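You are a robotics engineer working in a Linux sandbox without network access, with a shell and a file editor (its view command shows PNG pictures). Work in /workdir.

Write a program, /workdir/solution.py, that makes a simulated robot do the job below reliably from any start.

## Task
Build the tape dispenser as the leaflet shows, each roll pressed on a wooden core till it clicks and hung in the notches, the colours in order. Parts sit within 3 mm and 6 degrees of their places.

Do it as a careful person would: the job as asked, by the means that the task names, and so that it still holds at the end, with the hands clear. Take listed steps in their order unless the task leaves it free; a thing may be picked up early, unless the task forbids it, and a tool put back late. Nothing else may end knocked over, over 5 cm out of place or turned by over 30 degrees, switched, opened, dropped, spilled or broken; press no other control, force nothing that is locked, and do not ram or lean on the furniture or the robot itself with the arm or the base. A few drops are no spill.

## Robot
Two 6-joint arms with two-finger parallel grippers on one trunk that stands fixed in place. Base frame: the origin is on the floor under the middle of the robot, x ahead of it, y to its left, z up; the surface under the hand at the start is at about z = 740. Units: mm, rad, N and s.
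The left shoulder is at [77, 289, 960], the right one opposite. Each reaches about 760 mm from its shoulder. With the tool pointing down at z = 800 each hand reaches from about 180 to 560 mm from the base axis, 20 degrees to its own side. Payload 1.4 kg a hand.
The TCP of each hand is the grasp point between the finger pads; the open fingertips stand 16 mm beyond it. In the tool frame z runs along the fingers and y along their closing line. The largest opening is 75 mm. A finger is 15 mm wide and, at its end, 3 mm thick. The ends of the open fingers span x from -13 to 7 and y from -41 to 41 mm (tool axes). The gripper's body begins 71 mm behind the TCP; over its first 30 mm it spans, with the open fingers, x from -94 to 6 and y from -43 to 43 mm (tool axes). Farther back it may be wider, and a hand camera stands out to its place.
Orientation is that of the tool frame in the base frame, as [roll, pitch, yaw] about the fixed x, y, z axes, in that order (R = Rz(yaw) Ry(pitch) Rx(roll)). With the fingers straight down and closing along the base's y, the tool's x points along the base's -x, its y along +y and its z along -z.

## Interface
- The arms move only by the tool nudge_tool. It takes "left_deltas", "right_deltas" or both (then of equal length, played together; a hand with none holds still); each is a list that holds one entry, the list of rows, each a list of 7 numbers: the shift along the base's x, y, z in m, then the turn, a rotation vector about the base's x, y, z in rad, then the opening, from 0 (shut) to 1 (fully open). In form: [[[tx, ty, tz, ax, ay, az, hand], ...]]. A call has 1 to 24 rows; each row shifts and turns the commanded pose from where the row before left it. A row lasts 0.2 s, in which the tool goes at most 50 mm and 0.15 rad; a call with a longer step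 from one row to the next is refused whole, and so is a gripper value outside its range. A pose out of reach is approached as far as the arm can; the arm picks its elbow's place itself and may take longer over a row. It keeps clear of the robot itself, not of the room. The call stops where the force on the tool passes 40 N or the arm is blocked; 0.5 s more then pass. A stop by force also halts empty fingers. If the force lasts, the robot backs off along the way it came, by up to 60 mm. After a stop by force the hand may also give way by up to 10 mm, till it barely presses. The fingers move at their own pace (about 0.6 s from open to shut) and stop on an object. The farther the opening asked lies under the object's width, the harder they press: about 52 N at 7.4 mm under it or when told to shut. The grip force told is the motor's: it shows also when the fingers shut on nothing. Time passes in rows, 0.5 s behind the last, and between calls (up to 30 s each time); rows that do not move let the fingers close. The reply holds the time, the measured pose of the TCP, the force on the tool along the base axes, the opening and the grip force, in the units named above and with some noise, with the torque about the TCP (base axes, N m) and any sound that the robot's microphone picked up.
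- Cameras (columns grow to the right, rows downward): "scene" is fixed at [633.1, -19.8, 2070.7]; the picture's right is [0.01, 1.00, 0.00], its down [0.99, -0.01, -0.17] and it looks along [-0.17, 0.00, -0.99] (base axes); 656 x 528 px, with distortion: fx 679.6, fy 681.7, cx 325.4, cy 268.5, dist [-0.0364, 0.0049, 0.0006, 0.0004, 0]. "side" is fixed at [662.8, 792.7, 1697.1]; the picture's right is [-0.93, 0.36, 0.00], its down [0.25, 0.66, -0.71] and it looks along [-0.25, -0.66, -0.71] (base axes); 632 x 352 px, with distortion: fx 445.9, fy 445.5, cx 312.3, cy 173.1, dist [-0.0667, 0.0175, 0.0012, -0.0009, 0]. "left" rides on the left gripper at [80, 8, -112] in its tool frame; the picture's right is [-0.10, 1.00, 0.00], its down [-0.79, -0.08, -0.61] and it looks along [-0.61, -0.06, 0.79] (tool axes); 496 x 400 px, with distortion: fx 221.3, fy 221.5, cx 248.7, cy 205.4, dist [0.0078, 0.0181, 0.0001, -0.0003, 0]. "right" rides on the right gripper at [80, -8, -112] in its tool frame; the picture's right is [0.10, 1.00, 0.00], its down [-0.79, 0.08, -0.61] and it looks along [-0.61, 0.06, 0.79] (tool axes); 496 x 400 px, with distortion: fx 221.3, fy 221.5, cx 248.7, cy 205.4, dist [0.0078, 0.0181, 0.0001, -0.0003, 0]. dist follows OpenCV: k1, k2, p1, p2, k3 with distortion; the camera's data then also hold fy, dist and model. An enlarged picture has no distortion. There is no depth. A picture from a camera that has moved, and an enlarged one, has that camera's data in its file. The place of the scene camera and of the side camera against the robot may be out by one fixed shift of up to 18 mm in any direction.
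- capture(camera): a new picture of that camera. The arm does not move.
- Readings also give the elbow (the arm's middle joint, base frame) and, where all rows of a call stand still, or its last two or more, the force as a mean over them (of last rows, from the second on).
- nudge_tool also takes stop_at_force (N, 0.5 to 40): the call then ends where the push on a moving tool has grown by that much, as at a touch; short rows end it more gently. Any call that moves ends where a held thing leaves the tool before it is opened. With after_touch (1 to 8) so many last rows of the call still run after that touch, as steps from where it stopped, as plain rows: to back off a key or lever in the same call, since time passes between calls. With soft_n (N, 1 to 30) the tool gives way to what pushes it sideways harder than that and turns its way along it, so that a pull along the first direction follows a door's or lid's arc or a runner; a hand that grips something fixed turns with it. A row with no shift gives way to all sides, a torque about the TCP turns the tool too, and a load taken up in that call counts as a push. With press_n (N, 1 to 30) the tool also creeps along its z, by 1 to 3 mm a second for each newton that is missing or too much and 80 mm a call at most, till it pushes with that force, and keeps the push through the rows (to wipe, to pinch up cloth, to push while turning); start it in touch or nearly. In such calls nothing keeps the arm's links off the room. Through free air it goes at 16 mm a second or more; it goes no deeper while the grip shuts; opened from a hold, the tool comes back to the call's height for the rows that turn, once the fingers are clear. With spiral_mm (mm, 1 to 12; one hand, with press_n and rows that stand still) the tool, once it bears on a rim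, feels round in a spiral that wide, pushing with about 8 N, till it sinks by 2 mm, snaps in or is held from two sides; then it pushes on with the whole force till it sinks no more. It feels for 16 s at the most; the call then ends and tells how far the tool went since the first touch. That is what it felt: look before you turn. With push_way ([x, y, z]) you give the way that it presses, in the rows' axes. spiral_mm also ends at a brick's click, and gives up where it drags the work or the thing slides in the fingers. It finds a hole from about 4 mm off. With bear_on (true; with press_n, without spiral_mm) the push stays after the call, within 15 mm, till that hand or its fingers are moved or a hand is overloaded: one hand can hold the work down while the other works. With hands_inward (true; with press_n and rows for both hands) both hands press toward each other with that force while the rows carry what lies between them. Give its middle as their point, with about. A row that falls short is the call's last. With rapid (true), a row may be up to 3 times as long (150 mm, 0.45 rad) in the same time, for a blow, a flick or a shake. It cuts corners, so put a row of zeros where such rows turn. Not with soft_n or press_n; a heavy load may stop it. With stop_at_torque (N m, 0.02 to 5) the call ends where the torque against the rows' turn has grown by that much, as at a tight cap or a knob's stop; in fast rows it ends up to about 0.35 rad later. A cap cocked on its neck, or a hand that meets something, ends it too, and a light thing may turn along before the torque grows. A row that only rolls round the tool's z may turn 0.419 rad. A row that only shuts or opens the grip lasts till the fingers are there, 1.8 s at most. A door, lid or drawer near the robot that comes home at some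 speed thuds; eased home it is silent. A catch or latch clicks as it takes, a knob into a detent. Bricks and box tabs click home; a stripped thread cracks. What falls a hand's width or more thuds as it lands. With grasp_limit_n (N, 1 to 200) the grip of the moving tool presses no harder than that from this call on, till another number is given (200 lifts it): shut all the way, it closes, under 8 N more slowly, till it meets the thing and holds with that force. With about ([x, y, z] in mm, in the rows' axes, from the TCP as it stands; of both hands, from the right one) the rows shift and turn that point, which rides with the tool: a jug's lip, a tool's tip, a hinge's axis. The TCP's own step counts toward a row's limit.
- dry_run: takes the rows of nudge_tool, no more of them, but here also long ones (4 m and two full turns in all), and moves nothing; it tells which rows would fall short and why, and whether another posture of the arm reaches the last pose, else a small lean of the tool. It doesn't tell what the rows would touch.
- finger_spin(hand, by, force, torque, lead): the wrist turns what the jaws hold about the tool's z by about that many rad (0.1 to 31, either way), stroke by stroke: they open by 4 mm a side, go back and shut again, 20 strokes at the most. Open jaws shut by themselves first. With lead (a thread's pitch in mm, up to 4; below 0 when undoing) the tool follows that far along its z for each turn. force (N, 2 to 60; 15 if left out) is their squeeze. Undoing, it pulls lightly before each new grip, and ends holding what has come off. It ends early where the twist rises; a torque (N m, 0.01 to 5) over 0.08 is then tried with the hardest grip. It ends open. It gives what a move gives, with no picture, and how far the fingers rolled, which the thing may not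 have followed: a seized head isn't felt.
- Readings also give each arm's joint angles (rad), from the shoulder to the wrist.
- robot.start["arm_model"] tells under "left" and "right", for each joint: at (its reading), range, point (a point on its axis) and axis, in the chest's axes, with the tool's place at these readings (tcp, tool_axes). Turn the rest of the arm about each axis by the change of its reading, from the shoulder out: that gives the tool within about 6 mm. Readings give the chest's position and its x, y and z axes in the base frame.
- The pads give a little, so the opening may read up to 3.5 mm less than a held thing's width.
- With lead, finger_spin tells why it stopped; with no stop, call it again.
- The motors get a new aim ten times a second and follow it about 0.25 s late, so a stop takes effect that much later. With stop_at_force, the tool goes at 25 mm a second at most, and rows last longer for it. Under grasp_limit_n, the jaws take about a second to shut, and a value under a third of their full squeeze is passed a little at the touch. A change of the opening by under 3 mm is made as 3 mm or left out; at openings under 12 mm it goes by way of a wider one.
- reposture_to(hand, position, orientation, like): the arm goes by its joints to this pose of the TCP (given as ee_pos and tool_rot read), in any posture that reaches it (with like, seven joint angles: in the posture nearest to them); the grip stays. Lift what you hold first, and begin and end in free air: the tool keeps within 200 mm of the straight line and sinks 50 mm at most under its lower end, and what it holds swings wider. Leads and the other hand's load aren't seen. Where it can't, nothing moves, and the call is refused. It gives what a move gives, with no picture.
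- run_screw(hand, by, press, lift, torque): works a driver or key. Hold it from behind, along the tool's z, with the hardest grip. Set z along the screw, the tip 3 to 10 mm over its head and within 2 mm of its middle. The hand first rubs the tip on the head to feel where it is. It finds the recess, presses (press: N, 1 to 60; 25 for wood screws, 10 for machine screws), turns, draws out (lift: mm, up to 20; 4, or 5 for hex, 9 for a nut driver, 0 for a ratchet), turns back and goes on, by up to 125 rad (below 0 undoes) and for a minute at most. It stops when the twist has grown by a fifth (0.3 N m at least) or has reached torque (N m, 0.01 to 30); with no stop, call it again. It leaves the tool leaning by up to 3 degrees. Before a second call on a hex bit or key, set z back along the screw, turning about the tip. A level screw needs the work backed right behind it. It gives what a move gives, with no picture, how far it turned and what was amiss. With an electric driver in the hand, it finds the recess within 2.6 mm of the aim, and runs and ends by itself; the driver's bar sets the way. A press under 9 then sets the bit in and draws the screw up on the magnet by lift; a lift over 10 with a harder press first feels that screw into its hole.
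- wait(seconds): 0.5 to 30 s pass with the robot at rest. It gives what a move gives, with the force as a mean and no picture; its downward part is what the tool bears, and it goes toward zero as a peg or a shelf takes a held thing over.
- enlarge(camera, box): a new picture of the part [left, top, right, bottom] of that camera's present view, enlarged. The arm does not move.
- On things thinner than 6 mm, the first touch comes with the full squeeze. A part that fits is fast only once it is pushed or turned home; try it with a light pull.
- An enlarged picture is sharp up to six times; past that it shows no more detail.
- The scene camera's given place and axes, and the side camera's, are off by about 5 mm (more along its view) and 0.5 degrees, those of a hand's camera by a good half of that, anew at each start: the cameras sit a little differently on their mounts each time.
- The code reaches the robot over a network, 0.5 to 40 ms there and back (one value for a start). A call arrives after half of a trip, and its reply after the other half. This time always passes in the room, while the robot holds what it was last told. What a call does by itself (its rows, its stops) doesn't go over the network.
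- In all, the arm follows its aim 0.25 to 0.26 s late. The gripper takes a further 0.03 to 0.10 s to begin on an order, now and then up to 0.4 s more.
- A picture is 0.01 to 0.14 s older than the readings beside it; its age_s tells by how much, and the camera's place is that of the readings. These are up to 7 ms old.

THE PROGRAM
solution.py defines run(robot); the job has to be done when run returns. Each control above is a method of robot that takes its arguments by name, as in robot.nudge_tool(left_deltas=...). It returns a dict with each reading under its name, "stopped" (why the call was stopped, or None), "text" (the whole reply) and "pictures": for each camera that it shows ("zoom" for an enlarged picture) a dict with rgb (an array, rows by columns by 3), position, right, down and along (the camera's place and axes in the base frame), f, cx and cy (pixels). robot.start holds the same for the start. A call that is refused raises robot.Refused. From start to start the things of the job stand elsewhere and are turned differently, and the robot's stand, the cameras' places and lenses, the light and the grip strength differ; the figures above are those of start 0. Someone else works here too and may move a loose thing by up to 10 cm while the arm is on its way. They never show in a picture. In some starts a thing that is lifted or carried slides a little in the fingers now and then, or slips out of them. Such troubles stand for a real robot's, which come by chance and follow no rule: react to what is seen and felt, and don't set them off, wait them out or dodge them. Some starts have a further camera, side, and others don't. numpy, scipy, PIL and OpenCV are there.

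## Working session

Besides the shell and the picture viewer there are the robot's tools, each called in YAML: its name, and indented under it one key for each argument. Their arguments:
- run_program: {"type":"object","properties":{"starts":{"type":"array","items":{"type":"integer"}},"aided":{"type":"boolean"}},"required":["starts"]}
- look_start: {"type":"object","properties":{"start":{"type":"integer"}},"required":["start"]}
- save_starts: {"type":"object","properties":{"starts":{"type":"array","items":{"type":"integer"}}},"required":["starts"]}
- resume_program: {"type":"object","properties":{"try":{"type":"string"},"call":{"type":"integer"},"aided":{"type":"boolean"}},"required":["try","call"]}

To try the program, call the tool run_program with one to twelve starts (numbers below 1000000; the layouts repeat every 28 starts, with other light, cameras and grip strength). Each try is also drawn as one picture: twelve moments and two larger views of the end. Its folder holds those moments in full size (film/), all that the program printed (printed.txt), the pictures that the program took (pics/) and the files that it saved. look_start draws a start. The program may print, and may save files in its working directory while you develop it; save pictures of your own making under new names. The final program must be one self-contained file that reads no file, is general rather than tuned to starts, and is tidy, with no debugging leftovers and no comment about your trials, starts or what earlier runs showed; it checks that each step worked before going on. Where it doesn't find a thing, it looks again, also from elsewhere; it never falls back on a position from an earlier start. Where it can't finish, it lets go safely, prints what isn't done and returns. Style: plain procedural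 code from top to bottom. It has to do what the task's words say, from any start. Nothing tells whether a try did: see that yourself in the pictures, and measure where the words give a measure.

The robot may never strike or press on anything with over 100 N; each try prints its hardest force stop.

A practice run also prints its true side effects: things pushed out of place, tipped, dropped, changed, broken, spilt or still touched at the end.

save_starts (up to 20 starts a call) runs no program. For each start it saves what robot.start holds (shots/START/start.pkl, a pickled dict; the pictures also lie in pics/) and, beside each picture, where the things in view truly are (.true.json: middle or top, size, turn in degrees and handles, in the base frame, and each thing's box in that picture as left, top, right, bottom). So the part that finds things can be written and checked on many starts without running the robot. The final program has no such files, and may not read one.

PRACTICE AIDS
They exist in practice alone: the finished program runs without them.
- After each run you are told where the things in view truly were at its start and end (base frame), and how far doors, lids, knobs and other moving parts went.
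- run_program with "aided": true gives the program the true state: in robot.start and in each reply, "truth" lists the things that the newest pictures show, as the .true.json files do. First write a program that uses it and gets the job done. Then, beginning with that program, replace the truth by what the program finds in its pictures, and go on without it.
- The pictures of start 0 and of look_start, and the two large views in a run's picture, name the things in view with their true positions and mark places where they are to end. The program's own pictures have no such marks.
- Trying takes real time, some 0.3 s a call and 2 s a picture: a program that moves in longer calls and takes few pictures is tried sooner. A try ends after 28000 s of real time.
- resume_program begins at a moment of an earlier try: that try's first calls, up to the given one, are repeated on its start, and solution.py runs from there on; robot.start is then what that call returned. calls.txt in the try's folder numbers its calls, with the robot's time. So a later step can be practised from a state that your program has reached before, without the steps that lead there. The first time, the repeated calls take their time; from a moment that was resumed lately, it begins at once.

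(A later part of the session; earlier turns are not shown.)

```bash
cd /workdir; cat src/e_find.py src/f_plan.py
```

```text
# ---------------------------------------------------------------- where everything is

TURNS = np.radians(np.arange(0, 360, 5))


def level(where, z=0.0):
    return flat(*where[:2, 3], yaw_of(where), z)


def move_thing(thing, where):
    """Gives a thing a new pose; what stands in it goes along."""
    for other in job.things:
        if other.on is thing:
            other.pose = where @ inverse(thing.pose) @ other.pose
    thing.pose = where


def add_thing(name, shape, where=None, on=None):
    """Enters a thing; without a pose, as one that has yet to be found."""
    job.things.append(new_thing(name, shape, np.eye(4) if where is None else where, on))
    job.things[-1].lost = where is None
    return job.things[-1]


def add_room(bench, tiles):
    """Enters the bench beside the work area, and the leaflet that stands along the mat's far edge, before a wall."""
    job.trunk.pose = inverse(bench)
    slope = np.array([(x, y, z) for x in (0, 1500) for y, z in ((-15, 0), (130, 263), (190, 0))], float)
    beside = [block((35, 500), (-315, 0), (0, 32)), block((120, 500), (-315, 0), (0, 70)), slope + (112, 0, 0)]
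    add_thing('next bench', make_shape(beside), shift(*MAT_HIGH))
    guesses = [flat(x, MAT_HIGH[1] - y, yaw) for x in range(150, 510, 10) for y in (0, 10) for yaw in (-0.025, 0.025)]
    leaflet = add_thing('leaflet', LEAFLET, max(guesses, key=lambda guess: evidence(LEAFLET, guess, tiles, 6)[0]))
    leaflet.pose = fit(leaflet, tiles, (6, 6, 0.3, 0.01, 0.001, 0.02)).pose
    add_thing('wall', make_shape([block((-500, 1500), (190, 300), (0, 800))]), shift(y=leaflet.pose[1, 3]))


def behind_arms(tiles):
    """Notes in pictures of the scene camera where the arms stand."""
    for tile in tiles:
        tile.hand = [solid for arm in job.arms for solid in arm_solids(arm)]
    return tiles


def look_from_above():
    """Enlarged pictures by the scene camera, with both arms out of its way."""
    for arm in job.arms:
        park(arm)
    return behind_arms(scene_tiles())


def holder_of(thing):
    return next((arm for arm in job.arms if arm.held is thing), None)


def is_free(shape, where, seat=None, roughly=False):
    """Whether a shape can stand there without cutting into anything but its seat; roughly tries only its heart."""
    heart = apply(where, shape.middle + 0.4 * (shape.skin - shape.middle))
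    inner = np.r_[heart, heart * (1, 1, 0) + (0, 0, 6), apply(where, shape.skin[:0] if roughly else shape.skin)]
    things = others(job.jig if shape is CORE else seat, *(arm.held for arm in job.arms))
    return room_for(inner, np.zeros(len(inner)), things) > -3


def play_of(thing):
    """How far a resting thing may be from where it was last seen, along and about its own level axes."""
    if not thing.shape.grips:
        return ON_TABLE * 0.7
    if thing.on is not None and thing.name in ('cheek', 'rail'):
        return np.array([1.2, 1.0, 0.2, 0.003, 0.01, 0.012])
    if abs(thing.pose[2, :3]).max() < 0.99:
        return np.array([2.5, 2.5, 0.8, 0.05, 0.05, 0.001])
    return ON_TABLE * (2.5, 2.5, 2, 2, 2, 2.5 if len(thing.shape.turns) == 1 else 0.01)


def level_frame(thing):
    return flat(*apply(thing.pose, thing.shape.middle)[:2], yaw_of(thing.pose), thing.pose[2, 3])


def resting_poses(shape, spot):
    """The ways in which a shape may lie at a level pose, each with how far a fit may move it from there."""
    if shape is not CORE:
        return [(spot, ON_TABLE * (6, 6, 1, 1, 1, 5 if shape is BASE else 1))]
    for hole in apply(job.jig.pose, [(*hole, JIG_TOP - CORE_PIN) for hole in HOLES]):
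        if np.linalg.norm(hole[:2] - spot[:2, 3]) < 14:
            return [(shift(*hole), ON_TABLE * 1.5)]
    leaning = [(spot @ pose(rz(way) @ rx(0.48), (0, 0, 16)) @ shift(z=-CORE_MIDDLE), (4, 4, 1, 0.15, 0.15, 0.001))
               for way in np.arange(8) * np.pi / 4]
    return [(spot, ON_TABLE * 4)] + leaning


def fit_resting(thing, guesses, pictures, seat=None):
    """The best fit of a thing near the guesses (pose, doubt), judged by those pictures that show it best."""
    shape, fits = thing.shape, []
    for guess, doubt in guesses:
        riders = [new_thing('', rider.shape, guess @ inverse(thing.pose) @ rider.pose) for rider in job.things if rider.on is thing]
        found = fit(new_thing('', shape, guess), pictures, doubt, shift(*apply(guess, shape.middle)), others() + riders)
        each = [evidence(shape, found.pose, [picture], blockers=others() + riders) for picture in pictures]
        strength, expected = np.cumsum(sorted(each, key=lambda pair: -pair[0] / (pair[1] + 5)), axis=0).T
        found.score, found.seat = (strength / (expected + 25)).max() - 0.06 * (abs(guess[2, :3]).max() < 0.99), seat
        fits.append(found)
        if not 0.3 < max(found.score for found in fits) < 0.8:
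            break
    return max(fits, key=lambda found: found.score)


def find_loose(things, pictures):
    """Looks for lost things of one shape in the pictures and enters those found. Returns the doubtful sightings."""
    first, shape, fits = things[0], things[0].shape, []
    for spot, match in candidates(shape, pictures, TURNS if shape is BASE else [0.0]) if shape.spots else ():
        if len(fits) < 2 * len(things) + 4 and is_free(shape, spot, roughly=True):
            fits.append(fit_resting(first, resting_poses(shape, spot), pictures))
            fits[-1].merit = fits[-1].score + 0.3 * match
    likely = [new_thing(first.name, shape, goal.seat.pose @ goal.pose, goal.seat)
              for goal in shape.stores + shape.seats if not goal.seat.lost]
    for thing in likely + [thing for thing in things if thing.pose[:3, 3].any() and not thing.fallen]:
        if is_free(shape, thing.pose, thing.on):
            fits.append(fit_resting(first, [(thing.pose, play_of(thing))], pictures, thing.on))
            fits[-1].merit = fits[-1].score + 0.12
    fits.sort(key=lambda found: -found.merit)
    for thing in things:
        for found in fits:
            if thing.lost and found.score > 0.55 and found.merit > 0.7 and is_free(shape, found.pose, found.seat):
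                move_thing(thing, found.pose)
                thing.lost, thing.fallen, thing.on = False, False, found.seat
    doubtful = [found for found in fits if found.score > 0.4 and is_free(shape, found.pose, found.seat)]
    return [apply(found.pose, shape.corners) for found in doubtful] if any(thing.lost for thing in things) else []


def shown_well(picture, spots):
    sharpness = picture.f / np.linalg.norm(spots - picture.pose[:3, 3], axis=1)
    return in_view(picture, spots, others()) & (sharpness > 0.6) & (sample(picture.rgb, project(picture, spots)).max(1) > 30)


def looking_poses(arm, spots, rng, level_too):
    """Random poses of the tool from which its camera looks down toward the spots, or also across at them."""
    for spot in spots[rng.integers(len(spots), size=2000 if level_too else 150)]:
        way = np.arctan2(*(spot - arm.shoulder[:3, 3])[1::-1])
        if level_too:
            axes = pointing(way + rng.uniform(-1.8, 1.8), rng.uniform(-0.3, 0.8)) @ rz(rng.uniform(-0.8, 0.8))
            yield pose(axes, spot) @ shift(*(arm.eye[:3, 2] + rng.uniform(-0.5, 0.5, 3)) * -rng.uniform(70, 280))
        else:
            yield pose(pointing(way + rng.uniform(-1, 1), rng.uniform(-0.5, 0.5)),
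                       spot + rz(way) @ rng.uniform((-170, -60, 90), (40, 60, 170)))


def viewpoint(spots, rng, facing=None):
    """The free arm, and the angles of its links, with which a hand's camera takes in most of the spots.

    With facing, a view counts the more, the nearer it is and the better it runs along that line.
    """
    best = (0, None, None)
    for arm in [arm for arm in job.arms if not arm.held]:
        things = others() + arm_solids(partner(arm)) * bool(partner(arm).held)
        for tool in looking_poses(arm, spots, rng, facing is not None):
            links = links_for(arm, tool, 0.08)
            if links is not None:
                arm.lens.pose, arm.lens.hand = tool @ arm.eye, hand_solids(tool, FULL_OPENING)
                ways = spots - arm.lens.pose[:3, 3]
                ranges = np.linalg.norm(ways, axis=1)
                worth = ranges < 340 if facing is None else np.abs(ways @ facing) / ranges ** 2
                if worth.sum() > best[0]:
                    worth = worth[in_view(arm.lens, spots, things)].sum()
                    if worth > best[0] and clearance(arm, links, FULL_OPENING, things) > 35:
                        best = worth, arm, links
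    return best[1:]


def find_lost(pictures):
    """Looks for all lost things in the pictures. Returns the doubtful sightings."""
    lost = [thing for thing in job.things if thing.lost]
    return [points for shape in {id(thing.shape): thing.shape for thing in lost}.values()
            for points in find_loose([thing for thing in lost if thing.shape is shape], pictures)]


def search(pictures):
    """Finds the lost things in the pictures; else the hands look at doubtful sightings and where little is shown."""
    rng, pictures, examined = np.random.default_rng(job.searches), list(pictures), [np.full(3, np.inf)]
    job.searches += 1
    spots = plane_points(AREA_LOW + 30, AREA_HIGH - 20, 20, 5).reshape(-1, 3)
    spots = spots[np.min([distance(thing, spots) for thing in others()], axis=0) > 12]
    looks = sum(shown_well(picture, spots) * 1.0 for picture in pictures)
    last_seen = [apply(thing.pose, thing.shape.corners) for thing in job.things if thing.lost and thing.pose[:3, 3].any()]
    for _ in range(10):
        doubtful = [points for points in find_lost(pictures) + last_seen if np.linalg.norm(examined - points.mean(0), axis=1).min() > 20]
        if not any(thing.lost for thing in job.things):
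            return
        for points in doubtful[:1] + [None] * 2:
            dark = (looks <= np.percentile(looks, 12)) & (points is None)
            arm, links = viewpoint(spots[dark] if points is None else points, rng)
            if arm:
                park(partner(arm))
                set_opening(arm, FULL_OPENING)
                travel(arm, links)
                pictures.append(sight(arm, points))
                looks = looks + shown_well(pictures[-1], spots)
            looks = looks + 0.3 * dark
        examined += [points.mean(0) for points in doubtful[:1]]
    raise Trouble('not found: ' + ', '.join(thing.name for thing in job.things if thing.lost))


def look_again():
    """Checks from above that the loose things are where they were last seen, and searches for those that are not."""
    tiles = look_from_above()
    for thing in others(*(arm.held for arm in job.arms)):
        if thing.shape.grips and thing.shape.spots and thing.on is not job.base:
            found = fit(thing, tiles, play_of(thing))
            thing.lost = found.score < 0.45 and found.seen > 0.6 * evidence(thing.shape, thing.pose, tiles)[1] + 30
    search(tiles)


def find_everything(start):
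    """Sets up the frame of the mat, calibrates the arms, and finds the fixtures and the parts."""
    job.trunk, job.mat = add_thing('trunk', TRUNK, shift(z=-TABLE_HEIGHT)), new_thing('mat', None, np.eye(4))
    job.arms = [new_arm(name, start) for name in ('left', 'right')]
    for arm in job.arms:
        reset_aim(arm)
        park(arm)
    job.scene = photograph('scene')
    find_mat(job.scene)
    tiles = scene_tiles()
    refine_scene(tiles)
    bench = bench_frame(job.scene)
    for arm in job.arms:
        arm.shoulder = arm.first_shoulder = inverse(bench) @ shift(z=TABLE_HEIGHT) @ arm.shoulder
    add_room(bench, behind_arms(tiles))
    job.jig, job.base = add_thing('jig', JIG), add_thing('base', BASE)
    rack, holder = add_thing('rack', FULL_RACK), add_thing('holder', FULL_HOLDER)
    find_lost(tiles)
    pictures = tiles + survey(job.arms[0]) + survey(job.arms[1])
    left, right = (arm.shoulder[:3, 3] for arm in job.arms)
    job.trunk.pose = flat(*(left + right)[:2] / 2, np.arctan2(*(left - right)[1::-1]) - np.pi / 2, -TABLE_HEIGHT) @ shift(-60)
    job.rolls = [add_thing(f'{colour} roll', ROLLS[colour]) for colour in TAPES]
    job.cores = [add_thing('core', CORE) for _ in TAPES]
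    search(pictures)
    rack.pose = max((fit(new_thing('', FULL_RACK, rack.pose @ shift(one_cheek)), pictures, ON_TABLE * 2, blockers=others(rack))
                     for one_cheek in (-9, 0, 9)), key=lambda found: found.score).pose
    rack.shape, holder.shape = RACK, HOLDER
    job.cheeks = [add_thing('cheek', CHEEK, level(rack.pose) @ shift(x, 0, FLOOR), rack) for x in RACK_SLOTS]
    job.rail = add_thing('rail', RAIL, level(holder.pose) @ shift(z=FLOOR), holder)
    add_places(rack, holder)


# ---------------------------------------------------------------- choosing hands and grips

HOVER, FINGERTIP, DRAG = 50.0, 16.0, 55.0
TILTS = np.radians(np.r_[-40:40:10, 40:61:5])
SPINS = [flat(0, 0, angle) for angle in np.radians(np.arange(0, 360, 10))]


def new_grip(axes, point, width, cost, spare=14.0, beyond=FINGERTIP):
    """The tool's pose in a part's frame: the point lies that far beyond the TCP, the fingers open by spare."""
    return SimpleNamespace(tool=pose(axes, np.array(point) - beyond * axes[:, 2]), width=width, cost=cost,
                           opening=width + spare, release=width + min(spare, 10))


def cheek_grips():
    """By its faces from above, or, when it lies flat, by its edges."""
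    grips = [new_grip(pointing(way * np.pi / 2, tilt), (0, u, v), 10, cost + 0.5 * (tilt - 0.2) ** 2, beyond=0)
             for u, v, cost in ((0, 40, 0), (-25, 32, 0.4), (26, 40, 0.4)) for way in (1, -1) for tilt in TILTS]
    return grips + [new_grip(ry(side * np.pi / 2) @ pointing(way * np.pi / 2, tilt), (side * (6 * abs(tilt) - 3), u, v / 2), v, 3 + tilt ** 2)
                    for u, v in ((-33, 42), (22, 53)) for side in (1, -1) for way in (1, -1) for tilt in TILTS[1:8:2]]


def rail_grips():
    """By its top edge between two cheeks, or, when it lies flat, by its edges."""
    grips = [new_grip(pointing(yaw, tilt), (x, 0, v), 3, (x / 60) ** 2 + 0.1 * (v - 12) + tilt ** 2)
             for x in GAPS for v in (12, 15) for yaw in (0, np.pi) for tilt in TILTS]
    return grips + [new_grip(rx(side * np.pi / 2) @ pointing(yaw, 0), (x, side * 0.9, 11), 22, 3)
                    for x in GAPS for side in (1, -1) for yaw in (0, np.pi)]


def core_grips():
    """By its body, from above the flange, or from any side when it has fallen."""
    grips = [new_grip(pointing(0, tilt), (0, 0, 9.5 + 6 * abs(np.sin(tilt))), 30.6, 0.5 * tilt ** 2, 20) for tilt in TILTS]
    return grips + [new_grip(pointing(0, tilt), (0, 0, 15), 30.6, 2, 20, 9) for tilt in np.radians((-110, -90, -70, 75, 90))]


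def rim_grips(low):
    """By the rim of a roll whose lower face lies at low."""
    return [new_grip(pointing(0, tilt), (0, 0, low + 3 + 6 * abs(np.sin(tilt))), 48, tilt ** 2, 18) for tilt in TILTS]


def face_grips(middle, width, clear, cost):
    """By the two faces of something round, with the fingertips that far from its axis."""
    return [new_grip(rx(side * np.pi / 2) @ pointing(0), (0, -side * clear, middle), width, cost, 16) for side in (1, -1)]


def hooks():
    """The shut fingers, leant far over, in the hole of a roll; they draw it along its -x."""
    leans = [(tilt, pointing(0, tilt) @ rz(side * np.pi / 2)) for tilt in np.radians((50, 55, 60)) for side in (1, -1)]
    return [new_grip(axes, (25 * tilt - 17.8, 0, 10.4) + 3.5 * axes[:, 0], 0, tilt, 0) for tilt, axes in leans]


def base_grips():
    """By two ribs, with the fingertips in the slots beside them."""
    return [new_grip(pointing(way * np.pi / 2, tilt), (0, y, 9.8 + 5.5 * abs(tilt)), 45.4, (y / 30) ** 2 + tilt ** 2, 8.6)
            for y in (-20, 0, 20) for way in (1, -1) for tilt in TILTS[1:9]]


def add_grips():
    """Gives each shape its grips and the turns under which it looks the same."""
    over = shift(z=7.5) @ pose(rx(np.pi)) @ shift(z=-7.5)
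    for shapes, grips, turns in (([BASE], base_grips(), [np.eye(4)]), ([CHEEK], cheek_grips(), [np.eye(4)]),
                                 ([RAIL], rail_grips(), [np.eye(4)]), ([CORE], core_grips(), SPINS),
                                 (ROLLS.values(), rim_grips(0) + face_grips(7.5, 15, 12, 3), SPINS + [over @ spin for spin in SPINS]),
                                 (SPOOLS.values(), rim_grips(ROLL_SEAT) + face_grips(CORE_MIDDLE, 18, 8.5, 0), SPINS)):
        for shape in shapes:
            shape.grips, shape.turns = grips, turns


def new_goal(seat, where, entry, cost=0.0):
    """A pose in the frame of a seat; on its way down a part first meets the seat entry above that pose."""
    return SimpleNamespace(seat=seat, pose=where, entry=entry, cost=cost)


def hung(x, height, side, aside=0.0):
    """The pose in the base's frame of a roll with its axis that high in the notches; side says where its flange is."""
    return shift(x, NOTCH, SLOT_FLOOR + height) @ pose(ry(side * np.pi / 2)) @ shift(z=aside - CORE_MIDDLE)


def add_places(rack, holder):
    """Gives each shape its stores, where it can be kept, and its seats in the dispenser."""
    CHEEK.stores = [new_goal(rack, shift(x, 0, FLOOR), JIG_TOP - FLOOR) for x in RACK_SLOTS]
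    CHEEK.seats = [new_goal(job.base, shift(x, 0, SLOT_FLOOR), BASE_TOP - SLOT_FLOOR) for x in SLOTS]
    RAIL.stores = [new_goal(holder, shift(z=FLOOR), JIG_TOP - FLOOR)]
    RAIL.seats = [new_goal(job.base, shift(0, RAIL_SLOT, SLOT_FLOOR + RAIL_SEAT), 42 - RAIL_SEAT)]
    CORE.stores = [new_goal(job.jig, shift(*hole, JIG_TOP - CORE_PIN), CORE_PIN) for hole in HOLES]
    for spool, x in zip(SPOOLS.values(), GAPS):
        spool.stores, spool.seats = CORE.stores, [new_goal(job.base, hung(x, NOTCH_SEAT, side), 0) for side in (1, -1)]


def place_of(thing, goals):
    """That one of the goals at which a thing rests, or None."""
    for goal in goals * (not thing.lost and not holder_of(thing)):
        off = inverse(goal.seat.pose @ goal.pose) @ thing.pose
        aligned = off[2, 2] if len(thing.shape.turns) > 1 else np.diag(off).min()
        if aligned > np.cos(0.09) and np.linalg.norm(apply(off, thing.shape.middle) - thing.shape.middle) < 2.8:
            return goal
    return None


def mat_goals(thing, yaws, stance=np.eye(3)):
    """Free places on the mat for a thing in that stance at these turns, the best first."""
    corners, goals = thing.shape.corners @ stance.T, []
    low, high = corners.min(0), corners.max(0)
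    footprint = block(np.linspace(low[0], high[0], 21), np.linspace(low[1], high[1], 15), [8])
    for x, y, yaw in itertools.product(range(200, 440, 15), range(45, 190, 15), yaws):
        room = min(distance(other, apply(flat(x, y, yaw), footprint)).min() for other in others(thing))
        if room > 6:
            cost = np.hypot(x - 313, y - 140) / 60 + abs(yaw) + 20 / min(room, 25)
            goals.append(new_goal(job.mat, flat(x, y, yaw, -low[2]) @ pose(stance), 0, cost))
    return sorted(goals, key=lambda goal: goal.cost)


def rising(tool):
    """The way in which a hand rises: straight up, or slanting outward where the trunk overhangs."""
    ahead = apply(inverse(job.trunk.pose), tool[:3, 3])[0]
    return job.trunk.pose[:3, :3] @ (np.clip((205 - ahead) / 40, 0, 1), 0, 1)


def upward(tool):
    """The way up along which the open fingers slide off a part."""
    way = rising(tool) - (rising(tool) @ tool[:3, 1]) * tool[:3, 1] - 0.01 * tool[:3, 2]
    return way / np.linalg.norm(way)


def strain(arm, links):
    return 8 * max(0.35 - leeway(arm, links), 0) ** 2 + 0.03 * links[5] ** 2


def best_pose(arm, options, opening, things, bound=np.inf, strict=True):
    """Of (cost, tool pose, tag) the cheapest that the arm reaches with room to spare, as (cost, tag)."""
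    reached, best = [], (np.inf, None)
    for cost, tool, tag in options:
        links = links_for(arm, tool, 0.05 * strict) if cost < bound and tool[2, 2] < 0.2 else None
        if links is not None:
            reached.append((cost + strain(arm, links), links, tool, tag))
    for cost, links, tool, tag in sorted(reached, key=lambda option: option[0]):
        if cost >= min(bound, best[0]):
            break
        above = links_for(arm, shift(*HOVER * upward(tool)) @ tool, 0.05 * strict - 0.03)
        room = -9 if above is None else clearance(arm, links, opening, things) + 2 * (not strict)
        room_above = clearance(arm, above, opening, things) if room > 0.4 else -9
        if room_above > 2 * strict:
            cost += 0.5 * max(1 - room / 6, 0) ** 2 + max(1 - room_above / 20, 0) ** 2
            eye = apply(tool, arm.eye[:3, 3]) + HOVER * upward(tool)
            cost += 3 * hides(job.trunk, apply(tool, ring(15, FINGERTIP, sides=6)), eye).mean()
            best = min(best, (cost, tag), key=lambda option: option[0])
    return best


def plan_grasp(arm, thing, grip, bound=np.inf):
    """The cost of taking a resting thing with that grip, and the turn of the thing's frame that goes with it."""
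    options = [(0, thing.pose @ spin @ grip.tool, spin) for spin in thing.shape.turns]
    return best_pose(arm, options, grip.opening, others(), bound)


def plan_placing(arm, thing, grip, goals, bound=np.inf, strict=True):
    """The cost of bringing a thing held with that grip to the best of the goals, and that goal."""
    options = [(goal.cost, goal.seat.pose @ goal.pose @ spin @ grip.tool, new_goal(goal.seat, goal.pose @ spin, goal.entry))
               for goal in goals for spin in thing.shape.turns]
    return best_pose(arm, options, grip.release, others(thing), bound, strict)


def plan_pick(thing, goals):
    """The best (cost, arm, grip, turn) for taking a thing; with goals, such that the same grip brings it there."""
    best = (np.inf, None, None, None)
    for grip, arm in itertools.product(sorted(thing.shape.grips, key=lambda grip: grip.cost), job.arms):
        cost, spin = plan_grasp(arm, thing, grip, best[0] - grip.cost)
        if spin is not None and goals:
            cost += plan_placing(arm, thing, grip, goals, best[0] - grip.cost - cost)[0]
        if cost + grip.cost < best[0]:
            best = cost + grip.cost, arm, grip, spin
    return best


def plan_drag(roll):
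    """The best (cost, arm, hook, turn) for drawing a roll over free ground to where it can be taken."""
    best, lying, ways = (np.inf, None, None, None), roll.pose, []
    for spin in roll.shape.turns:
        ground = apply(lying @ spin, np.linspace((-10, 0, 25), (-DRAG, 0, 25), 6))
        if (lying @ spin)[2, 2] > 0.99 and room_for(ground, np.full(6, 25.0), others(roll)) > -1:
            cost = 0.0
            for aside in (-4, 4):
                roll.pose = lying @ spin @ shift(-DRAG, aside)
                cost += min(plan_pick(roll, [])[0], 5)
            ways.append((cost, spin))
    roll.pose = lying
    for hook, arm in itertools.product(hooks(), job.arms):
        options = [(cost + hook.cost, lying @ spin @ hook.tool, spin) for cost, spin in ways]
        cost, spin = best_pose(arm, options, 0, others(roll), best[0])
        if cost < best[0]:
            best = cost, arm, hook, spin
    return best


def hands_apart(first, second):
    """The least gap between two hands on one part, each given as (tool pose, opening), while either draws back."""
    least = np.inf
    for (tool, opening), (other, other_opening) in ((first, second), (second, first)):
        balls = hand_balls(opening)
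        solids = hand_solids(other, other_opening) + [new_thing('camera', EYE_MOUNT, other)]
        for back in (0, 15, 35):
            points = apply(tool @ shift(z=-back), balls[:, :3])
            least = min(least, *((distance(solid, points) - balls[:, 3]).min() for solid in solids))
    return least


def second_grips(giver, goals):
    """Grips with which the other hand can take a held thing, the most useful first, each with its turn."""
    thing, taker, found = giver.held, partner(giver), []
    first = (inverse(giver.in_hand), giver.grip.release)
    costs = [[grip.cost + plan_placing(arm, thing, grip, goals)[0] for grip in thing.shape.grips] for arm in (taker, giver)]
    last = thing.shape.grips[int(np.argmin(costs[1]))]
    for grip, cost in zip(thing.shape.grips, costs[0]):
        if np.isinf(cost) and np.isinf(min(costs[0])) and np.isfinite(min(costs[1])):
            room = max(hands_apart((grip.tool, grip.release), (spin @ last.tool, last.opening)) for spin in thing.shape.turns[::4])
            cost = grip.cost + 10 / room if room > 3 else np.inf
        for spin in thing.shape.turns[::2] * bool(np.isfinite(cost)):
            room = hands_apart(first, (spin @ grip.tool, grip.opening))
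            if room > 2:
                found.append((cost + 10 / min(room, 15), grip, spin))
    return [option[1:] for option in sorted(found, key=lambda option: option[0])]


def plan_meeting(giver, taker_tool, opening):
    """The best (cost, giver's links, taker's links) for a hand-over low above the mat; taker_tool is in the giver's."""
    taker, rng, reached = partner(giver), np.random.default_rng(0), []
    turns = Rotation.random(5000, random_state=0).as_matrix()
    for axes in turns[(turns[:, 2, 2] < 0.1) & ((turns @ taker_tool[:3, 2])[:, 2] < 0.1)]:
        tool = pose(axes, rng.uniform((200, 20, 90), (560, 150, 200)))
        pair = [links_for(giver, tool, 0.15)]
        if pair[0] is not None:
            pair += [links_for(taker, tool @ taker_tool, 0.15), links_for(giver, tool @ shift(z=-HOVER), 0.1),
                     links_for(taker, tool @ taker_tool @ shift(z=-HOVER), 0.1)]
        if all(links is not None for links in pair):
            over_base = np.linalg.norm(tool[:2, 3] - job.base.pose[:2, 3]) < 110
            reached.append((strain(giver, pair[0]) + strain(taker, pair[1]) + tool[2, 3] / 200 + over_base, pair))
    things = others(giver.held)
    for cost, pair in sorted(reached, key=lambda option: option[0]):
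        if min(clearance(arm, links, FULL_OPENING, things) for arm, links in zip((giver, taker) * 2, pair)) > 25 \
                and clearance(taker, pair[1], opening, arm_solids(giver, pair[0])[3:]) > 15:
            return cost, pair[0], pair[3]
    return np.inf, None, None
```

```bash
cd /workdir; cat src/d_arm.py
```

```text
# ---------------------------------------------------------------- the arms: what is read, and what is true

JOINT_DOUBT = np.array([1.5, 1.2, 1.5, 2.0, 2.0, 2.0]) * 1e-3
# Per joint: offset of the reading, sag per N m, play under load, play against the last way of turning.
LINK_MEAN = np.r_[np.zeros(6), 0, 0.001, 0.001, 0.006, 0.002, 0, np.zeros(6), -0.003, np.full(5, -0.0007)]
LINK_DOUBT = np.r_[np.full(6, 0.04), 1e-6, 0.002, 0.002, np.full(3, 0.005), 1e-6, np.full(5, 0.002), np.full(6, 0.001)]
STAND_DOUBT, EYE_DOUBT = np.array([15, 15, 6, 0.015, 0.015, 0.02]), np.array([3, 3, 3, 0.005, 0.005, 0.005])
FRICTION = np.array([0.005, 0.016, 0.007, 0.004, 0.005, 0.005])


def new_arm(name, start):
    """An arm as read at the start, with a first guess of where its shoulder and its camera sit."""
    side = 1.0 if name == 'left' else -1.0
    arm = SimpleNamespace(name=name, side=side, motors=None, slack=np.zeros(6), link_fit=LINK_MEAN.copy(),
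                          drift=np.zeros(6), views=[], opening=FULL_OPENING, held=None, grip=None, in_hand=None, heard='',
                          lag=np.r_[np.zeros(6), FRICTION], lag_doubt=np.diag(np.tile(FRICTION / 3, 2) ** 2), aim=None,
                          eye_doubt=EYE_DOUBT, doubt=np.diag(np.r_[LINK_DOUBT, STAND_DOUBT, EYE_DOUBT] ** 2))
    read_arm(arm, start)
    arm.lens = prepare(start['pictures'][name])
    arm.shoulder = arm.first_shoulder = shift(60, 300 * side, 960 - TABLE_HEIGHT)
    arm.rest = resting_place(arm, start['pictures']['scene']['position'])
    arm.eye = arm.first_eye = inverse(chain(side, arm.motors)[0]) @ arm.lens.told
    return arm


def read_arm(arm, reply):
    """Takes the motors' angles from a reply, sharpened by the finer reading of the tool's place."""
    motors = np.array(reply[arm.name + '_joint angles'], float)[[0, 1, 3, 4, 5, 6]]
    tool, points, axes = chain(arm.side, motors)
    read = pose(Rotation.from_euler('xyz', reply[arm.name + '_tool_rot']).as_matrix(), reply[arm.name + '_ee_pos'])
    weights = np.array([0.01, 0.01, 0.01, 1, 1, 1])
    motors += np.linalg.lstsq(np.r_[jacobian(points, axes, tool[:3, 3]) * weights[:, None], np.eye(6)],
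                              np.r_[gap(read, tool) * weights, np.zeros(6)], rcond=None)[0]
    if arm.motors is not None:
        arm.slack = np.clip(arm.slack + (motors - arm.motors) / 0.004, -1, 1)
    arm.motors, arm.width = motors, reply[arm.name + '_grip_width']


def link_terms(arm, motors, slack):
    load = gravity_load(arm.side, motors)
    return np.array([np.ones(6), load, np.tanh(load / 0.05), slack])


def link_error(arm, terms):
    return (arm.link_fit.reshape(4, 6) * terms).sum(0)


def links_now(arm):
    """The true angles of the links."""
    return arm.motors + link_error(arm, link_terms(arm, arm.motors, arm.slack)) + arm.drift


def stand(arm):
    """The base frame, as far as this arm goes, in the frame of the mat."""
    return arm.shoulder @ shift(-60, -300 * arm.side, -960)


def arm_chain(arm, links):
    frame = stand(arm)
    tool, points, axes = chain(arm.side, links)
    return frame @ tool, apply(frame, points), axes @ frame[:3, :3].T


def tool_now(arm):
    return arm_chain(arm, links_now(arm))[0]


def leeway(arm, links):
    """How far the joints are from their stops, and the elbow from being straight."""
    motors = links - arm.link_fit[:6]
    return min((motors - JOINT_LOW).min(), (JOINT_HIGH - motors).min(), (min(links[2], motors[2]) - STRAIGHT) / 2)


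def links_for(arm, tool, margin=0.01):
    """The links' angles for a true pose of the tool, or None where it is out of reach."""
    links = joints_for(arm.side, inverse(stand(arm)) @ tool)
    return links if links is not None and leeway(arm, links) > margin else None


def camera_model(arm, motors, terms):
    """Where the hand's camera is expected, how that depends on the fitted figures, and the scatter left."""
    tool, points, axes = arm_chain(arm, motors + link_error(arm, terms))
    camera = tool @ arm.eye
    by_joint = jacobian(points, axes, camera[:3, 3])
    J = np.hstack([np.tile(by_joint, 4) * terms.ravel(), lever(camera[:3, 3] - arm.shoulder[:3, 3]),
                   np.kron(np.eye(2), tool[:3, :3]) @ lever(arm.eye[:3, 3])])
    return camera, J, by_joint * JOINT_DOUBT ** 2 @ by_joint.T + np.diag([0.3] * 3 + [0.001] * 3) ** 2


def calibrate(arm):
    """Fits the joints' errors and the places of shoulder and camera to all views of the grid so far."""
    prior = np.r_[LINK_DOUBT, STAND_DOUBT, arm.eye_doubt] ** -2.0
    for round_number in range(4 if len(arm.views) < 12 else 1):
        off = np.r_[arm.link_fit - LINK_MEAN, gap(arm.shoulder, arm.first_shoulder),
                    gap(arm.eye @ inverse(arm.first_eye), np.eye(4))]
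        H, pull = np.diag(prior), -prior * off
        for view in arm.views:
            camera, J, scatter = camera_model(arm, view.motors, view.terms)
            error, weight = gap(view.camera, camera), np.linalg.inv(scatter + view.doubt)
            if round_number > 1 or len(arm.views) >= 12:
                weight /= 1 + error @ weight @ error / 40
            H, pull = H + J.T @ weight @ J, pull + J.T @ weight @ error
        arm.doubt = np.linalg.inv(H)
        step = arm.doubt @ pull
        arm.link_fit = arm.link_fit + step[:24]
        arm.shoulder, arm.eye = twist(arm.shoulder, step[24:30]), twist(np.eye(4), step[30:]) @ arm.eye


def sight(arm, points=None):
    """A picture of the hand's camera, enlarged around the points; the grid in it corrects the arm's pose."""
    terms = link_terms(arm, arm.motors, arm.slack)
    guess, J, scatter = camera_model(arm, arm.motors, terms)
    box, arm.lens.pose = None, guess
    if points is not None:
        pixels = np.clip(project(arm.lens, points), 0, arm.lens.size)
        half = np.clip(np.max(np.ptp(pixels, axis=0) / arm.lens.size) / 2 + 0.06, 0.3, 0.5) * arm.lens.size
        middle = np.clip((pixels.min(0) + pixels.max(0)) / 2, half, arm.lens.size - half)
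        box = np.r_[middle - half, middle + half]
    picture = photograph(arm.name, box)
    picture.hand = hand_solids(guess @ inverse(arm.eye), arm.width)
    grid = localise(picture, grid_lines(picture), guess, J @ arm.doubt @ J.T + scatter)
    picture.support = grid.count if grid else 0
    if picture.support > 300:
        arm.views = [view for view in arm.views if np.abs(view.motors - arm.motors).max() > 0.1
                     or view.terms[3, 0] * terms[3, 0] < 0][-50:]
        arm.views.append(SimpleNamespace(motors=arm.motors, terms=terms, camera=grid.camera, doubt=grid.doubt))
        calibrate(arm)
    if not picture.support:
        picture.pose = tool_now(arm) @ arm.eye
    take_bearing(arm, picture)
    return picture


def take_bearing(arm, picture):
    """Puts the arm, and what it holds, where its camera is in a picture just taken."""
    picture.tool, arm.drift = picture.pose @ inverse(arm.eye), np.zeros(6)
    tool, joints, axes = arm_chain(arm, links_now(arm))
    weights = np.array([1, 1, 1, 200, 200, 200])
    by_joint = jacobian(joints, axes, tool[:3, 3]) * weights[:, None]
    arm.drift = np.linalg.solve(by_joint.T @ by_joint + 100 * np.eye(6), by_joint.T @ (gap(picture.tool, tool) * weights))
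    picture.hand = hand_solids(picture.tool, arm.width) + arm_solids(partner(arm))
    if arm.held:
        arm.held.pose = picture.tool @ arm.in_hand


def partner(arm):
    return job.arms[arm is job.arms[0]]


# ---------------------------------------------------------------- moving

STILL = np.array([0.5, 0.6, 0.8, 1.3, 1.8, 3.0]) * 1e-3
STIFFNESS = np.array([80.0, 80.0, 80.0, 40.0, 10.0, 10.0])
LAG_SCATTER, AIM_SCATTER = np.array([1.5, 1.5, 2.0, 2.0, 2.0, 2.0]) * 1e-3, np.array([0.5] * 3 + [0.002] * 3)


def reset_aim(arm):
    """Tells the arm to stay where it is, so that the commanded pose, on which all rows build, is known."""
    arm.aim = chain(arm.side, arm.motors)[0]
    try:
        read_arm(arm, job.robot.reposture_to(hand=arm.name, position=arm.aim[:3, 3].tolist(),
                                             orientation=Rotation.from_matrix(arm.aim[:3, :3]).as_euler('xyz').tolist(),
                                             like=np.insert(arm.motors, 2, 0).tolist()))
    except job.robot.Refused:
        arm.lag_doubt[:6, :6] += np.diag(FRICTION ** 2)


def check_grip(arm):
    """Tells by the fingers' opening whether the held thing is there."""
    if abs(arm.width - arm.grip.width + 1) > 1.2 + 0.06 * arm.grip.width:
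        thing, arm.held = arm.held, None
        thing.lost = thing.fallen = True
        raise Trouble(f'the {thing.name} is not in the {arm.name} hand')


def send(arm, aims):
    """Plays commanded poses as rows. Returns why the robot stopped, or None."""
    rows, last = [], arm.aim
    for aim in aims:
        for step in between(last, aim, 48, 0.14):
            x = gap(step, last)
            rows.append([*(x[:3] / 1000).tolist(), *x[3:].tolist(), float(arm.opening / FULL_OPENING)])
            last = step
    arm.heard, stopped = '', None
    for first in range(0, len(rows), 24):
        if not stopped:
            try:
                reply = job.robot.nudge_tool(**{arm.name + '_deltas': [rows[first:first + 24]]})
            except job.robot.Refused as refusal:
                reset_aim(arm)
                raise Trouble(f'a move of the {arm.name} arm is refused') from refusal
            read_arm(arm, reply)
            arm.heard, stopped = arm.heard + reply['text'], reply['stopped'] or 'out of reach' in reply['text']
    arm.aim = last
    if stopped:
        reset_aim(arm)
    if arm.held:
        arm.held.pose = tool_now(arm) @ arm.in_hand
        check_grip(arm)
    return stopped


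def learn_lag(arm, missed, moving, travelled):
    """Updates each joint's offset and friction by how far it stopped from where it should."""
    tool, points, axes = chain(arm.side, arm.motors)
    by_aim = np.linalg.pinv(jacobian(points, axes, tool[:3, 3]) / AIM_SCATTER[:, None])
    moved, doubt = moving != 0, arm.lag_doubt + np.diag(np.tile(0.03 * FRICTION ** 2, 2)) * (travelled + 0.03)
    rows, scatter = np.c_[np.eye(6), np.diag(moving)][moved], (by_aim @ by_aim.T + np.diag(LAG_SCATTER ** 2))[moved][:, moved]
    weight = np.linalg.inv(rows @ doubt @ rows.T + scatter)
    gain = doubt @ rows.T @ weight / (1 + missed[moved] @ weight @ missed[moved] / 40)
    arm.lag, arm.lag_doubt = arm.lag + gain @ missed[moved], doubt - gain @ rows @ doubt
    arm.lag[6:] = np.clip(arm.lag[6:], 0.3 * FRICTION, 2.5 * FRICTION)


def follow(arm, path, learn=True, push=0.0):
    """Leads the links along a list of angles, commanding each motor ahead by its friction and its play.

    push is the torque that each joint is to give besides.
    """
    links, motors, slack, moving, aims = links_now(arm), arm.motors, arm.slack, np.zeros(6), []
    first = links
    for goal, torque in zip(path, push * np.ones((len(path), 6))):
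        way = np.sign(goal - links) * (np.abs(goal - links) > STILL)
        links, slack, moving = np.where(way, goal, links), np.where(way, way, slack), np.where(way, way, moving)
        wanted = links - arm.drift - link_error(arm, link_terms(arm, links - arm.link_fit[:6], slack))
        motors = np.where(moving, wanted, motors)
        aims.append(np.clip(motors + arm.lag[:6] + moving * arm.lag[6:] + torque / STIFFNESS, JOINT_LOW, JOINT_HIGH))
        aims[-1][2] = max(aims[-1][2], STRAIGHT - 0.05)
    stopped = send(arm, [chain(arm.side, aim)[0] for aim in aims])
    if learn and not stopped and moving.any():
        learn_lag(arm, motors - arm.motors, moving, min(np.linalg.norm((links - first)[1:]), 1.0))
    return stopped


def straight_path(arm, goal, step):
    """Link angles along a straight line to a true pose of the tool; the last 4 mm go slowly."""
    start = tool_now(arm)
    x = gap(goal, start)
    length = max(np.linalg.norm(x[:3]), 150 * np.linalg.norm(x[3:]), 1e-6)
    left = [length - way for way in np.arange(step, length - 4, step)] + [min(length, 4) * k for k in (0.9, 0.5, 0.2, 0)]
    path = [links_for(arm, twist(start, x * (1 - rest / length)), -0.03) for rest in left]
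    if any(links is None for links in path):
        raise Trouble(f'the {arm.name} hand cannot reach its goal')
    return path


def glide(arm, goal, step=10.0):
    """Moves the tool along a straight line to a true pose. A wide miss tells nothing about the joints' lag."""
    lag = arm.lag
    follow(arm, straight_path(arm, goal, step))
    if np.linalg.norm(gap(tool_now(arm), goal)[:3]) > 7:
        arm.lag = lag
        reset_aim(arm)


def settle(arm, goal, point, tolerance, tries=4):
    """Nudges the tool till a point of it is read within the tolerance (along the goal's own axes) of its place."""
    for _ in range(tries):
        x = gap(inverse(goal) @ tool_now(arm) @ shift(*point), shift(*point))
        if np.linalg.norm(x[:3] / tolerance) < 1 and np.linalg.norm(x[3:]) < 0.015:
            break
        glide(arm, goal)


def set_opening(arm, opening):
    """Moves the fingers, with the motors of the arm relieved."""
    arm.opening = float(np.clip(opening, 0, FULL_OPENING))
    if send(arm, [chain(arm.side, arm.motors + arm.lag[:6])[0]] * 2):
        send(arm, [arm.aim] * 2)


# ---------------------------------------------------------------- keeping clear

def hand_balls(opening):
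    fingers = FINGER_BALLS + (0, opening / 2, 0, 0)
    return np.r_[fingers, fingers * (1, -1, 1, 1), BODY_BALLS]


def limb_solid(start, end, hinge, shape=LIMB):
    along = (end - start) / np.linalg.norm(end - start)
    return new_thing('arm', shape, pose(np.c_[hinge, np.cross(along, hinge), along], start))


def arm_solids(arm, links=None, opening=None):
    """The hand and the arm as things to keep clear of."""
    tool, joints, axes = arm_chain(arm, links_now(arm) if links is None else links)
    solids = hand_solids(tool, arm.width if opening is None else opening) + [new_thing('camera', EYE_MOUNT, tool)]
    solids.append(limb_solid(joints[4], joints[4] + arm.side * axes[4], axes[1], WRIST))
    return solids + [limb_solid(start, end, axes[1]) for start, end in (joints[1:3], joints[2:4])]


def room_for(points, radii, things):
    """The least gap between balls and the things, or the table."""
    least, middle = (points[:, 2] - radii).min(), points.mean(0)
    reach = (np.linalg.norm(points - middle, axis=1) + radii).max()
    for thing in things:
        centre = apply(thing.pose, thing.shape.middle)
        if np.linalg.norm(centre - middle) < reach + thing.shape.radius + 30:
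            near = np.linalg.norm(points - centre, axis=1) - radii < thing.shape.radius + min(least, 60)
            if near.any():
                least = min(least, (distance(thing, points[near]) - radii[near]).min())
    return least


def clearance(arm, links, opening, things, load=None, floor=0.0):
    """The least gap between hand or arm and the things; load is points carried, in the tool's frame."""
    tool, joints, axes = arm_chain(arm, links)
    balls = hand_balls(opening)
    if load is not None:
        balls = np.r_[balls, np.c_[load, np.full(len(load), 2.0)]]
    points = apply(tool, balls[:, :3])
    limb = np.r_[np.linspace(joints[2], joints[3], 6), joints[4] + np.outer((0, 62), arm.side * axes[4])]
    as_read, joints, axes = chain(arm.side, links - arm.link_fit[:6])
    body = [new_thing('trunk', TRUNK, np.eye(4)), limb_solid(joints[1], joints[2], axes[1])]
    return min(room_for(points, balls[:, 3], things), room_for(limb, np.full(len(limb), 48.0), things),
               (points[:, 2] - balls[:, 3]).min() - floor, room_for(apply(as_read, balls[:, :3]), balls[:, 3], body))


def strides(first, last):
    """How many rows an arm takes between two sets of angles."""
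    return np.max(np.abs(last - first) * (18, 18, 16, 12, 11, 9))


def sweep(first, last):
    count = int(strides(first, last)) + 1
    return [first + (last - first) * k / count for k in range(1, count + 1)]


def raised(arm, links, lift):
    """The same pose of the tool, higher up, and as much nearer or farther as the arm needs."""
    tool = arm_chain(arm, links)[0]
    outward = tool[:2, 3] - arm.shoulder[:2, 3]
    for back in (0, 20, 40, -30, 70, -60, 100):
        higher = links_for(arm, shift(*(-back * outward / np.linalg.norm(outward)), lift) @ tool)
        if higher is not None:
            return higher
    return links


def detour(start, goal, free):
    """Stops on a way between two sets of angles, found by growing random trees from both ends; or None."""
    rng, trees = np.random.default_rng(0), ([[start]], [[goal]])
    for side in (0, 1) * 1500:
        way = trees[side][rng.integers(len(trees[side]))]
        way = way + [np.clip(way[-1] + rng.normal(0, rng.uniform(0.05, 0.4), 6), JOINT_LOW + 0.15, JOINT_HIGH - 0.15)]
        if way[-1][2] > STRAIGHT + 0.1 and free(*way[-2:]):
            trees[side].append(way)
            rest = min(trees[1 - side], key=lambda other: strides(other[-1], way[-1]))
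            if free(way[-1], rest[-1]):
                stops = rest + way[::-1] if side else way + rest[::-1]
                for index in range(len(stops) - 2, 0, -1):
                    if free(stops[index - 1], stops[index + 1]):
                        del stops[index]
                return stops
    return None


def route(arm, goal):
    """Stops, as link angles, on a way to goal above all loose things; or None."""
    start, things = links_now(arm), others(arm.held) + arm_solids(partner(arm))
    load = apply(arm.in_hand, arm.held.shape.skin) if arm.held else None
    opening = max(arm.width, arm.opening)
    ends = [(end, clearance(arm, end, opening, things, load, 35) - 2) for end in (start, goal)]

    def free(first, last, widening=3.0):
        return all(clearance(arm, links, opening, things, load, 35)
                   > min(14, *(room + widening * strides(links, end) for end, room in ends)) for links in sweep(first, last))

    high = np.array([0, -0.1, 1.65, 1.45, np.pi / 2, 0])
    vias = [[]] + [[raised(arm, start, a), raised(arm, goal, b)]
                   for a, b in ((30, 30), (60, 0), (0, 60), (70, 70), (130, 50), (50, 130), (140, 140))]
    vias += [[raised(arm, start, lift), high + start * (1, 0, 0, 0, 0, 0), high + goal * (1, 0, 0, 0, 0, 0),
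              raised(arm, goal, lift)] for lift in (40, 100)]
    for via in vias:
        if all(map(free, [start, *via], [*via, goal])):
            return [start, *via, goal]
    return detour(start, goal, free) or detour(start, goal, lambda first, last: free(first, last, 0.7))


def travel(arm, goal):
    """Takes the arm through free air to the given link angles, slowing down at each stop on the way."""
    for _ in range(3):
        stops, path = None if goal is None else route(arm, goal), []
        if stops is None:
            raise Trouble(f'the {arm.name} arm finds no free way')
        arm.drift = np.zeros(6)
        for first, last in zip(stops, stops[1:]):
            leg = sweep(first, last)
            step = (last - first) / len(leg)
            path += [first + 0.35 * step, *leg[:-1], last - 0.3 * step, last - 0.08 * step]
        if not follow(arm, path + [goal]):
            x = gap(tool_now(arm), arm_chain(arm, goal)[0])
            if np.linalg.norm(x[:3]) < 15 and np.linalg.norm(x[3:]) < 0.07:
                return
            reset_aim(arm)
    raise Trouble(f'the {arm.name} arm is held up on its way')


def resting_place(arm, eye):
    """The angles with which the arm, folded away to its own side, hides least of the bench from that eye."""
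    spots = apply(stand(arm), plane_points((200, -400), (700, 300), 40, TABLE_HEIGHT).reshape(-1, 3))
    postures = [np.array([-swing, -0.3, 1.6, 1.45, np.pi / 2, 0.0]) for swing in (1.0, 1.3, 1.6, 0.6, 2.0)]
    hidden = [np.any([hides(solid, spots, apply(stand(arm), eye)) for solid in arm_solids(arm, links)], axis=0).mean()
              for links in postures]
    return postures[int(np.argmin(hidden + 0.01 * np.arange(len(postures))))]


def park(arm):
    """Takes the arm out of the other's way and the scene camera's view."""
    if np.abs(arm.motors - arm.rest).max() > 0.1:
        travel(arm, arm.rest + arm.link_fit[:6])


def mat_agreement(picture, slip):
    """How much of a picture shows the mat where it should, were its camera shifted by slip."""
    moved = SimpleNamespace(**{**vars(picture), 'pose': slip @ picture.pose, 'hand': []})
    pixels = plane_points((8, 8), picture.size - 8, 8)[..., :2].reshape(-1, 2)
    ways = rays(picture, pixels) @ picture.pose[:3, :3].T
    spots = moved.pose[:3, 3] + ways * (picture.pose[2, 3] / np.maximum(-ways[:, 2:], 0.05))
    expected = np.all((spots[:, :2] > MAT_LOW) & (spots[:, :2] < MAT_HIGH), axis=1)
    expected[expected] = in_view(moved, spots[expected], others())
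    return expected @ (2 * sample(mat_mask(picture), pixels) - 1)


def count_squares(arm, pictures):
    """The grid repeats itself; the outline of the mat tells whether the arm's views are a square out."""
    slips = [shift(x, y) for x in (0, -50, 50) for y in (0, -50, 50)]
    slip = max(slips, key=lambda slip: sum(mat_agreement(picture, slip) for picture in pictures[:5]) - 20 * slip[:2, 3].any())
    if slip[:2, 3].any():
        for view in arm.views:
            view.camera = slip @ view.camera
        for picture in pictures:
            for placed in [picture] + picture.hand[:3]:
                placed.pose = slip @ placed.pose
        calibrate(arm)
        arm.drift = np.zeros(6)


def gauge_fingers(arm, pictures):
    """Fixes the camera's place in the hand by where its pictures show the open fingers."""
    views = [SimpleNamespace(**{**vars(picture), 'pose': arm.first_eye, 'hand': []}) for picture in pictures]
    found = fit(new_thing('jaws', JAWS, np.eye(4)), views, EYE_DOUBT * (1.3, 1.3, 1.5, 1, 1, 1), blockers=[])
    if found.score > 0.55:
        arm.first_eye, arm.eye_doubt = inverse(found.pose) @ arm.first_eye, found.doubt * (0.3, 0.3, 0.3, 1, 1, 1)
        calibrate(arm)
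        arm.drift = np.zeros(6)


def survey(arm):
    """Looks at the grid from varied postures till the arm is calibrated. Returns the pictures."""
    rng, postures, pictures = np.random.default_rng(1), [], []
    for _ in range(3000):
        place = rng.uniform((0, -20, 120), (640, 170, 180))
        outward = np.arctan2(*(place - arm.shoulder[:3, 3])[1::-1])
        lean = pointing(outward + rng.uniform(-1.6, 1.6), rng.uniform(-0.5, 0.3)) @ rx(rng.uniform(-0.35, 0.35))
        camera, links = pose(lean, place) @ arm.eye, links_for(arm, pose(lean, place), 0.12)
        centre = camera[:2, 3] - camera[:2, 2] * camera[2, 3] / camera[2, 2]
        if links is not None and np.all((centre > MAT_LOW + 70) & (centre < MAT_HIGH - 70)) \
                and clearance(arm, links, FULL_OPENING, others()) > 50:
            postures.append(links)
        if len(postures) == 60:
            break
    visited = []
    park(partner(arm))
    while postures and len(arm.views) < 8 and len(visited) < 14:
        novelty = [min((np.linalg.norm(links - old) for old in visited), default=-np.linalg.norm(links[4:] - (1.57, 0)))
                   for links in postures]
        visited.append(postures.pop(int(np.argmax(novelty))))
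        travel(arm, visited[-1])
        pictures += [picture for picture in [sight(arm)] if picture.support]
        count_squares(arm, pictures)
    if len(arm.views) < 4:
        raise Trouble(f'the {arm.name} hand does not find the grid')
    gauge_fingers(arm, pictures)
    return pictures
```

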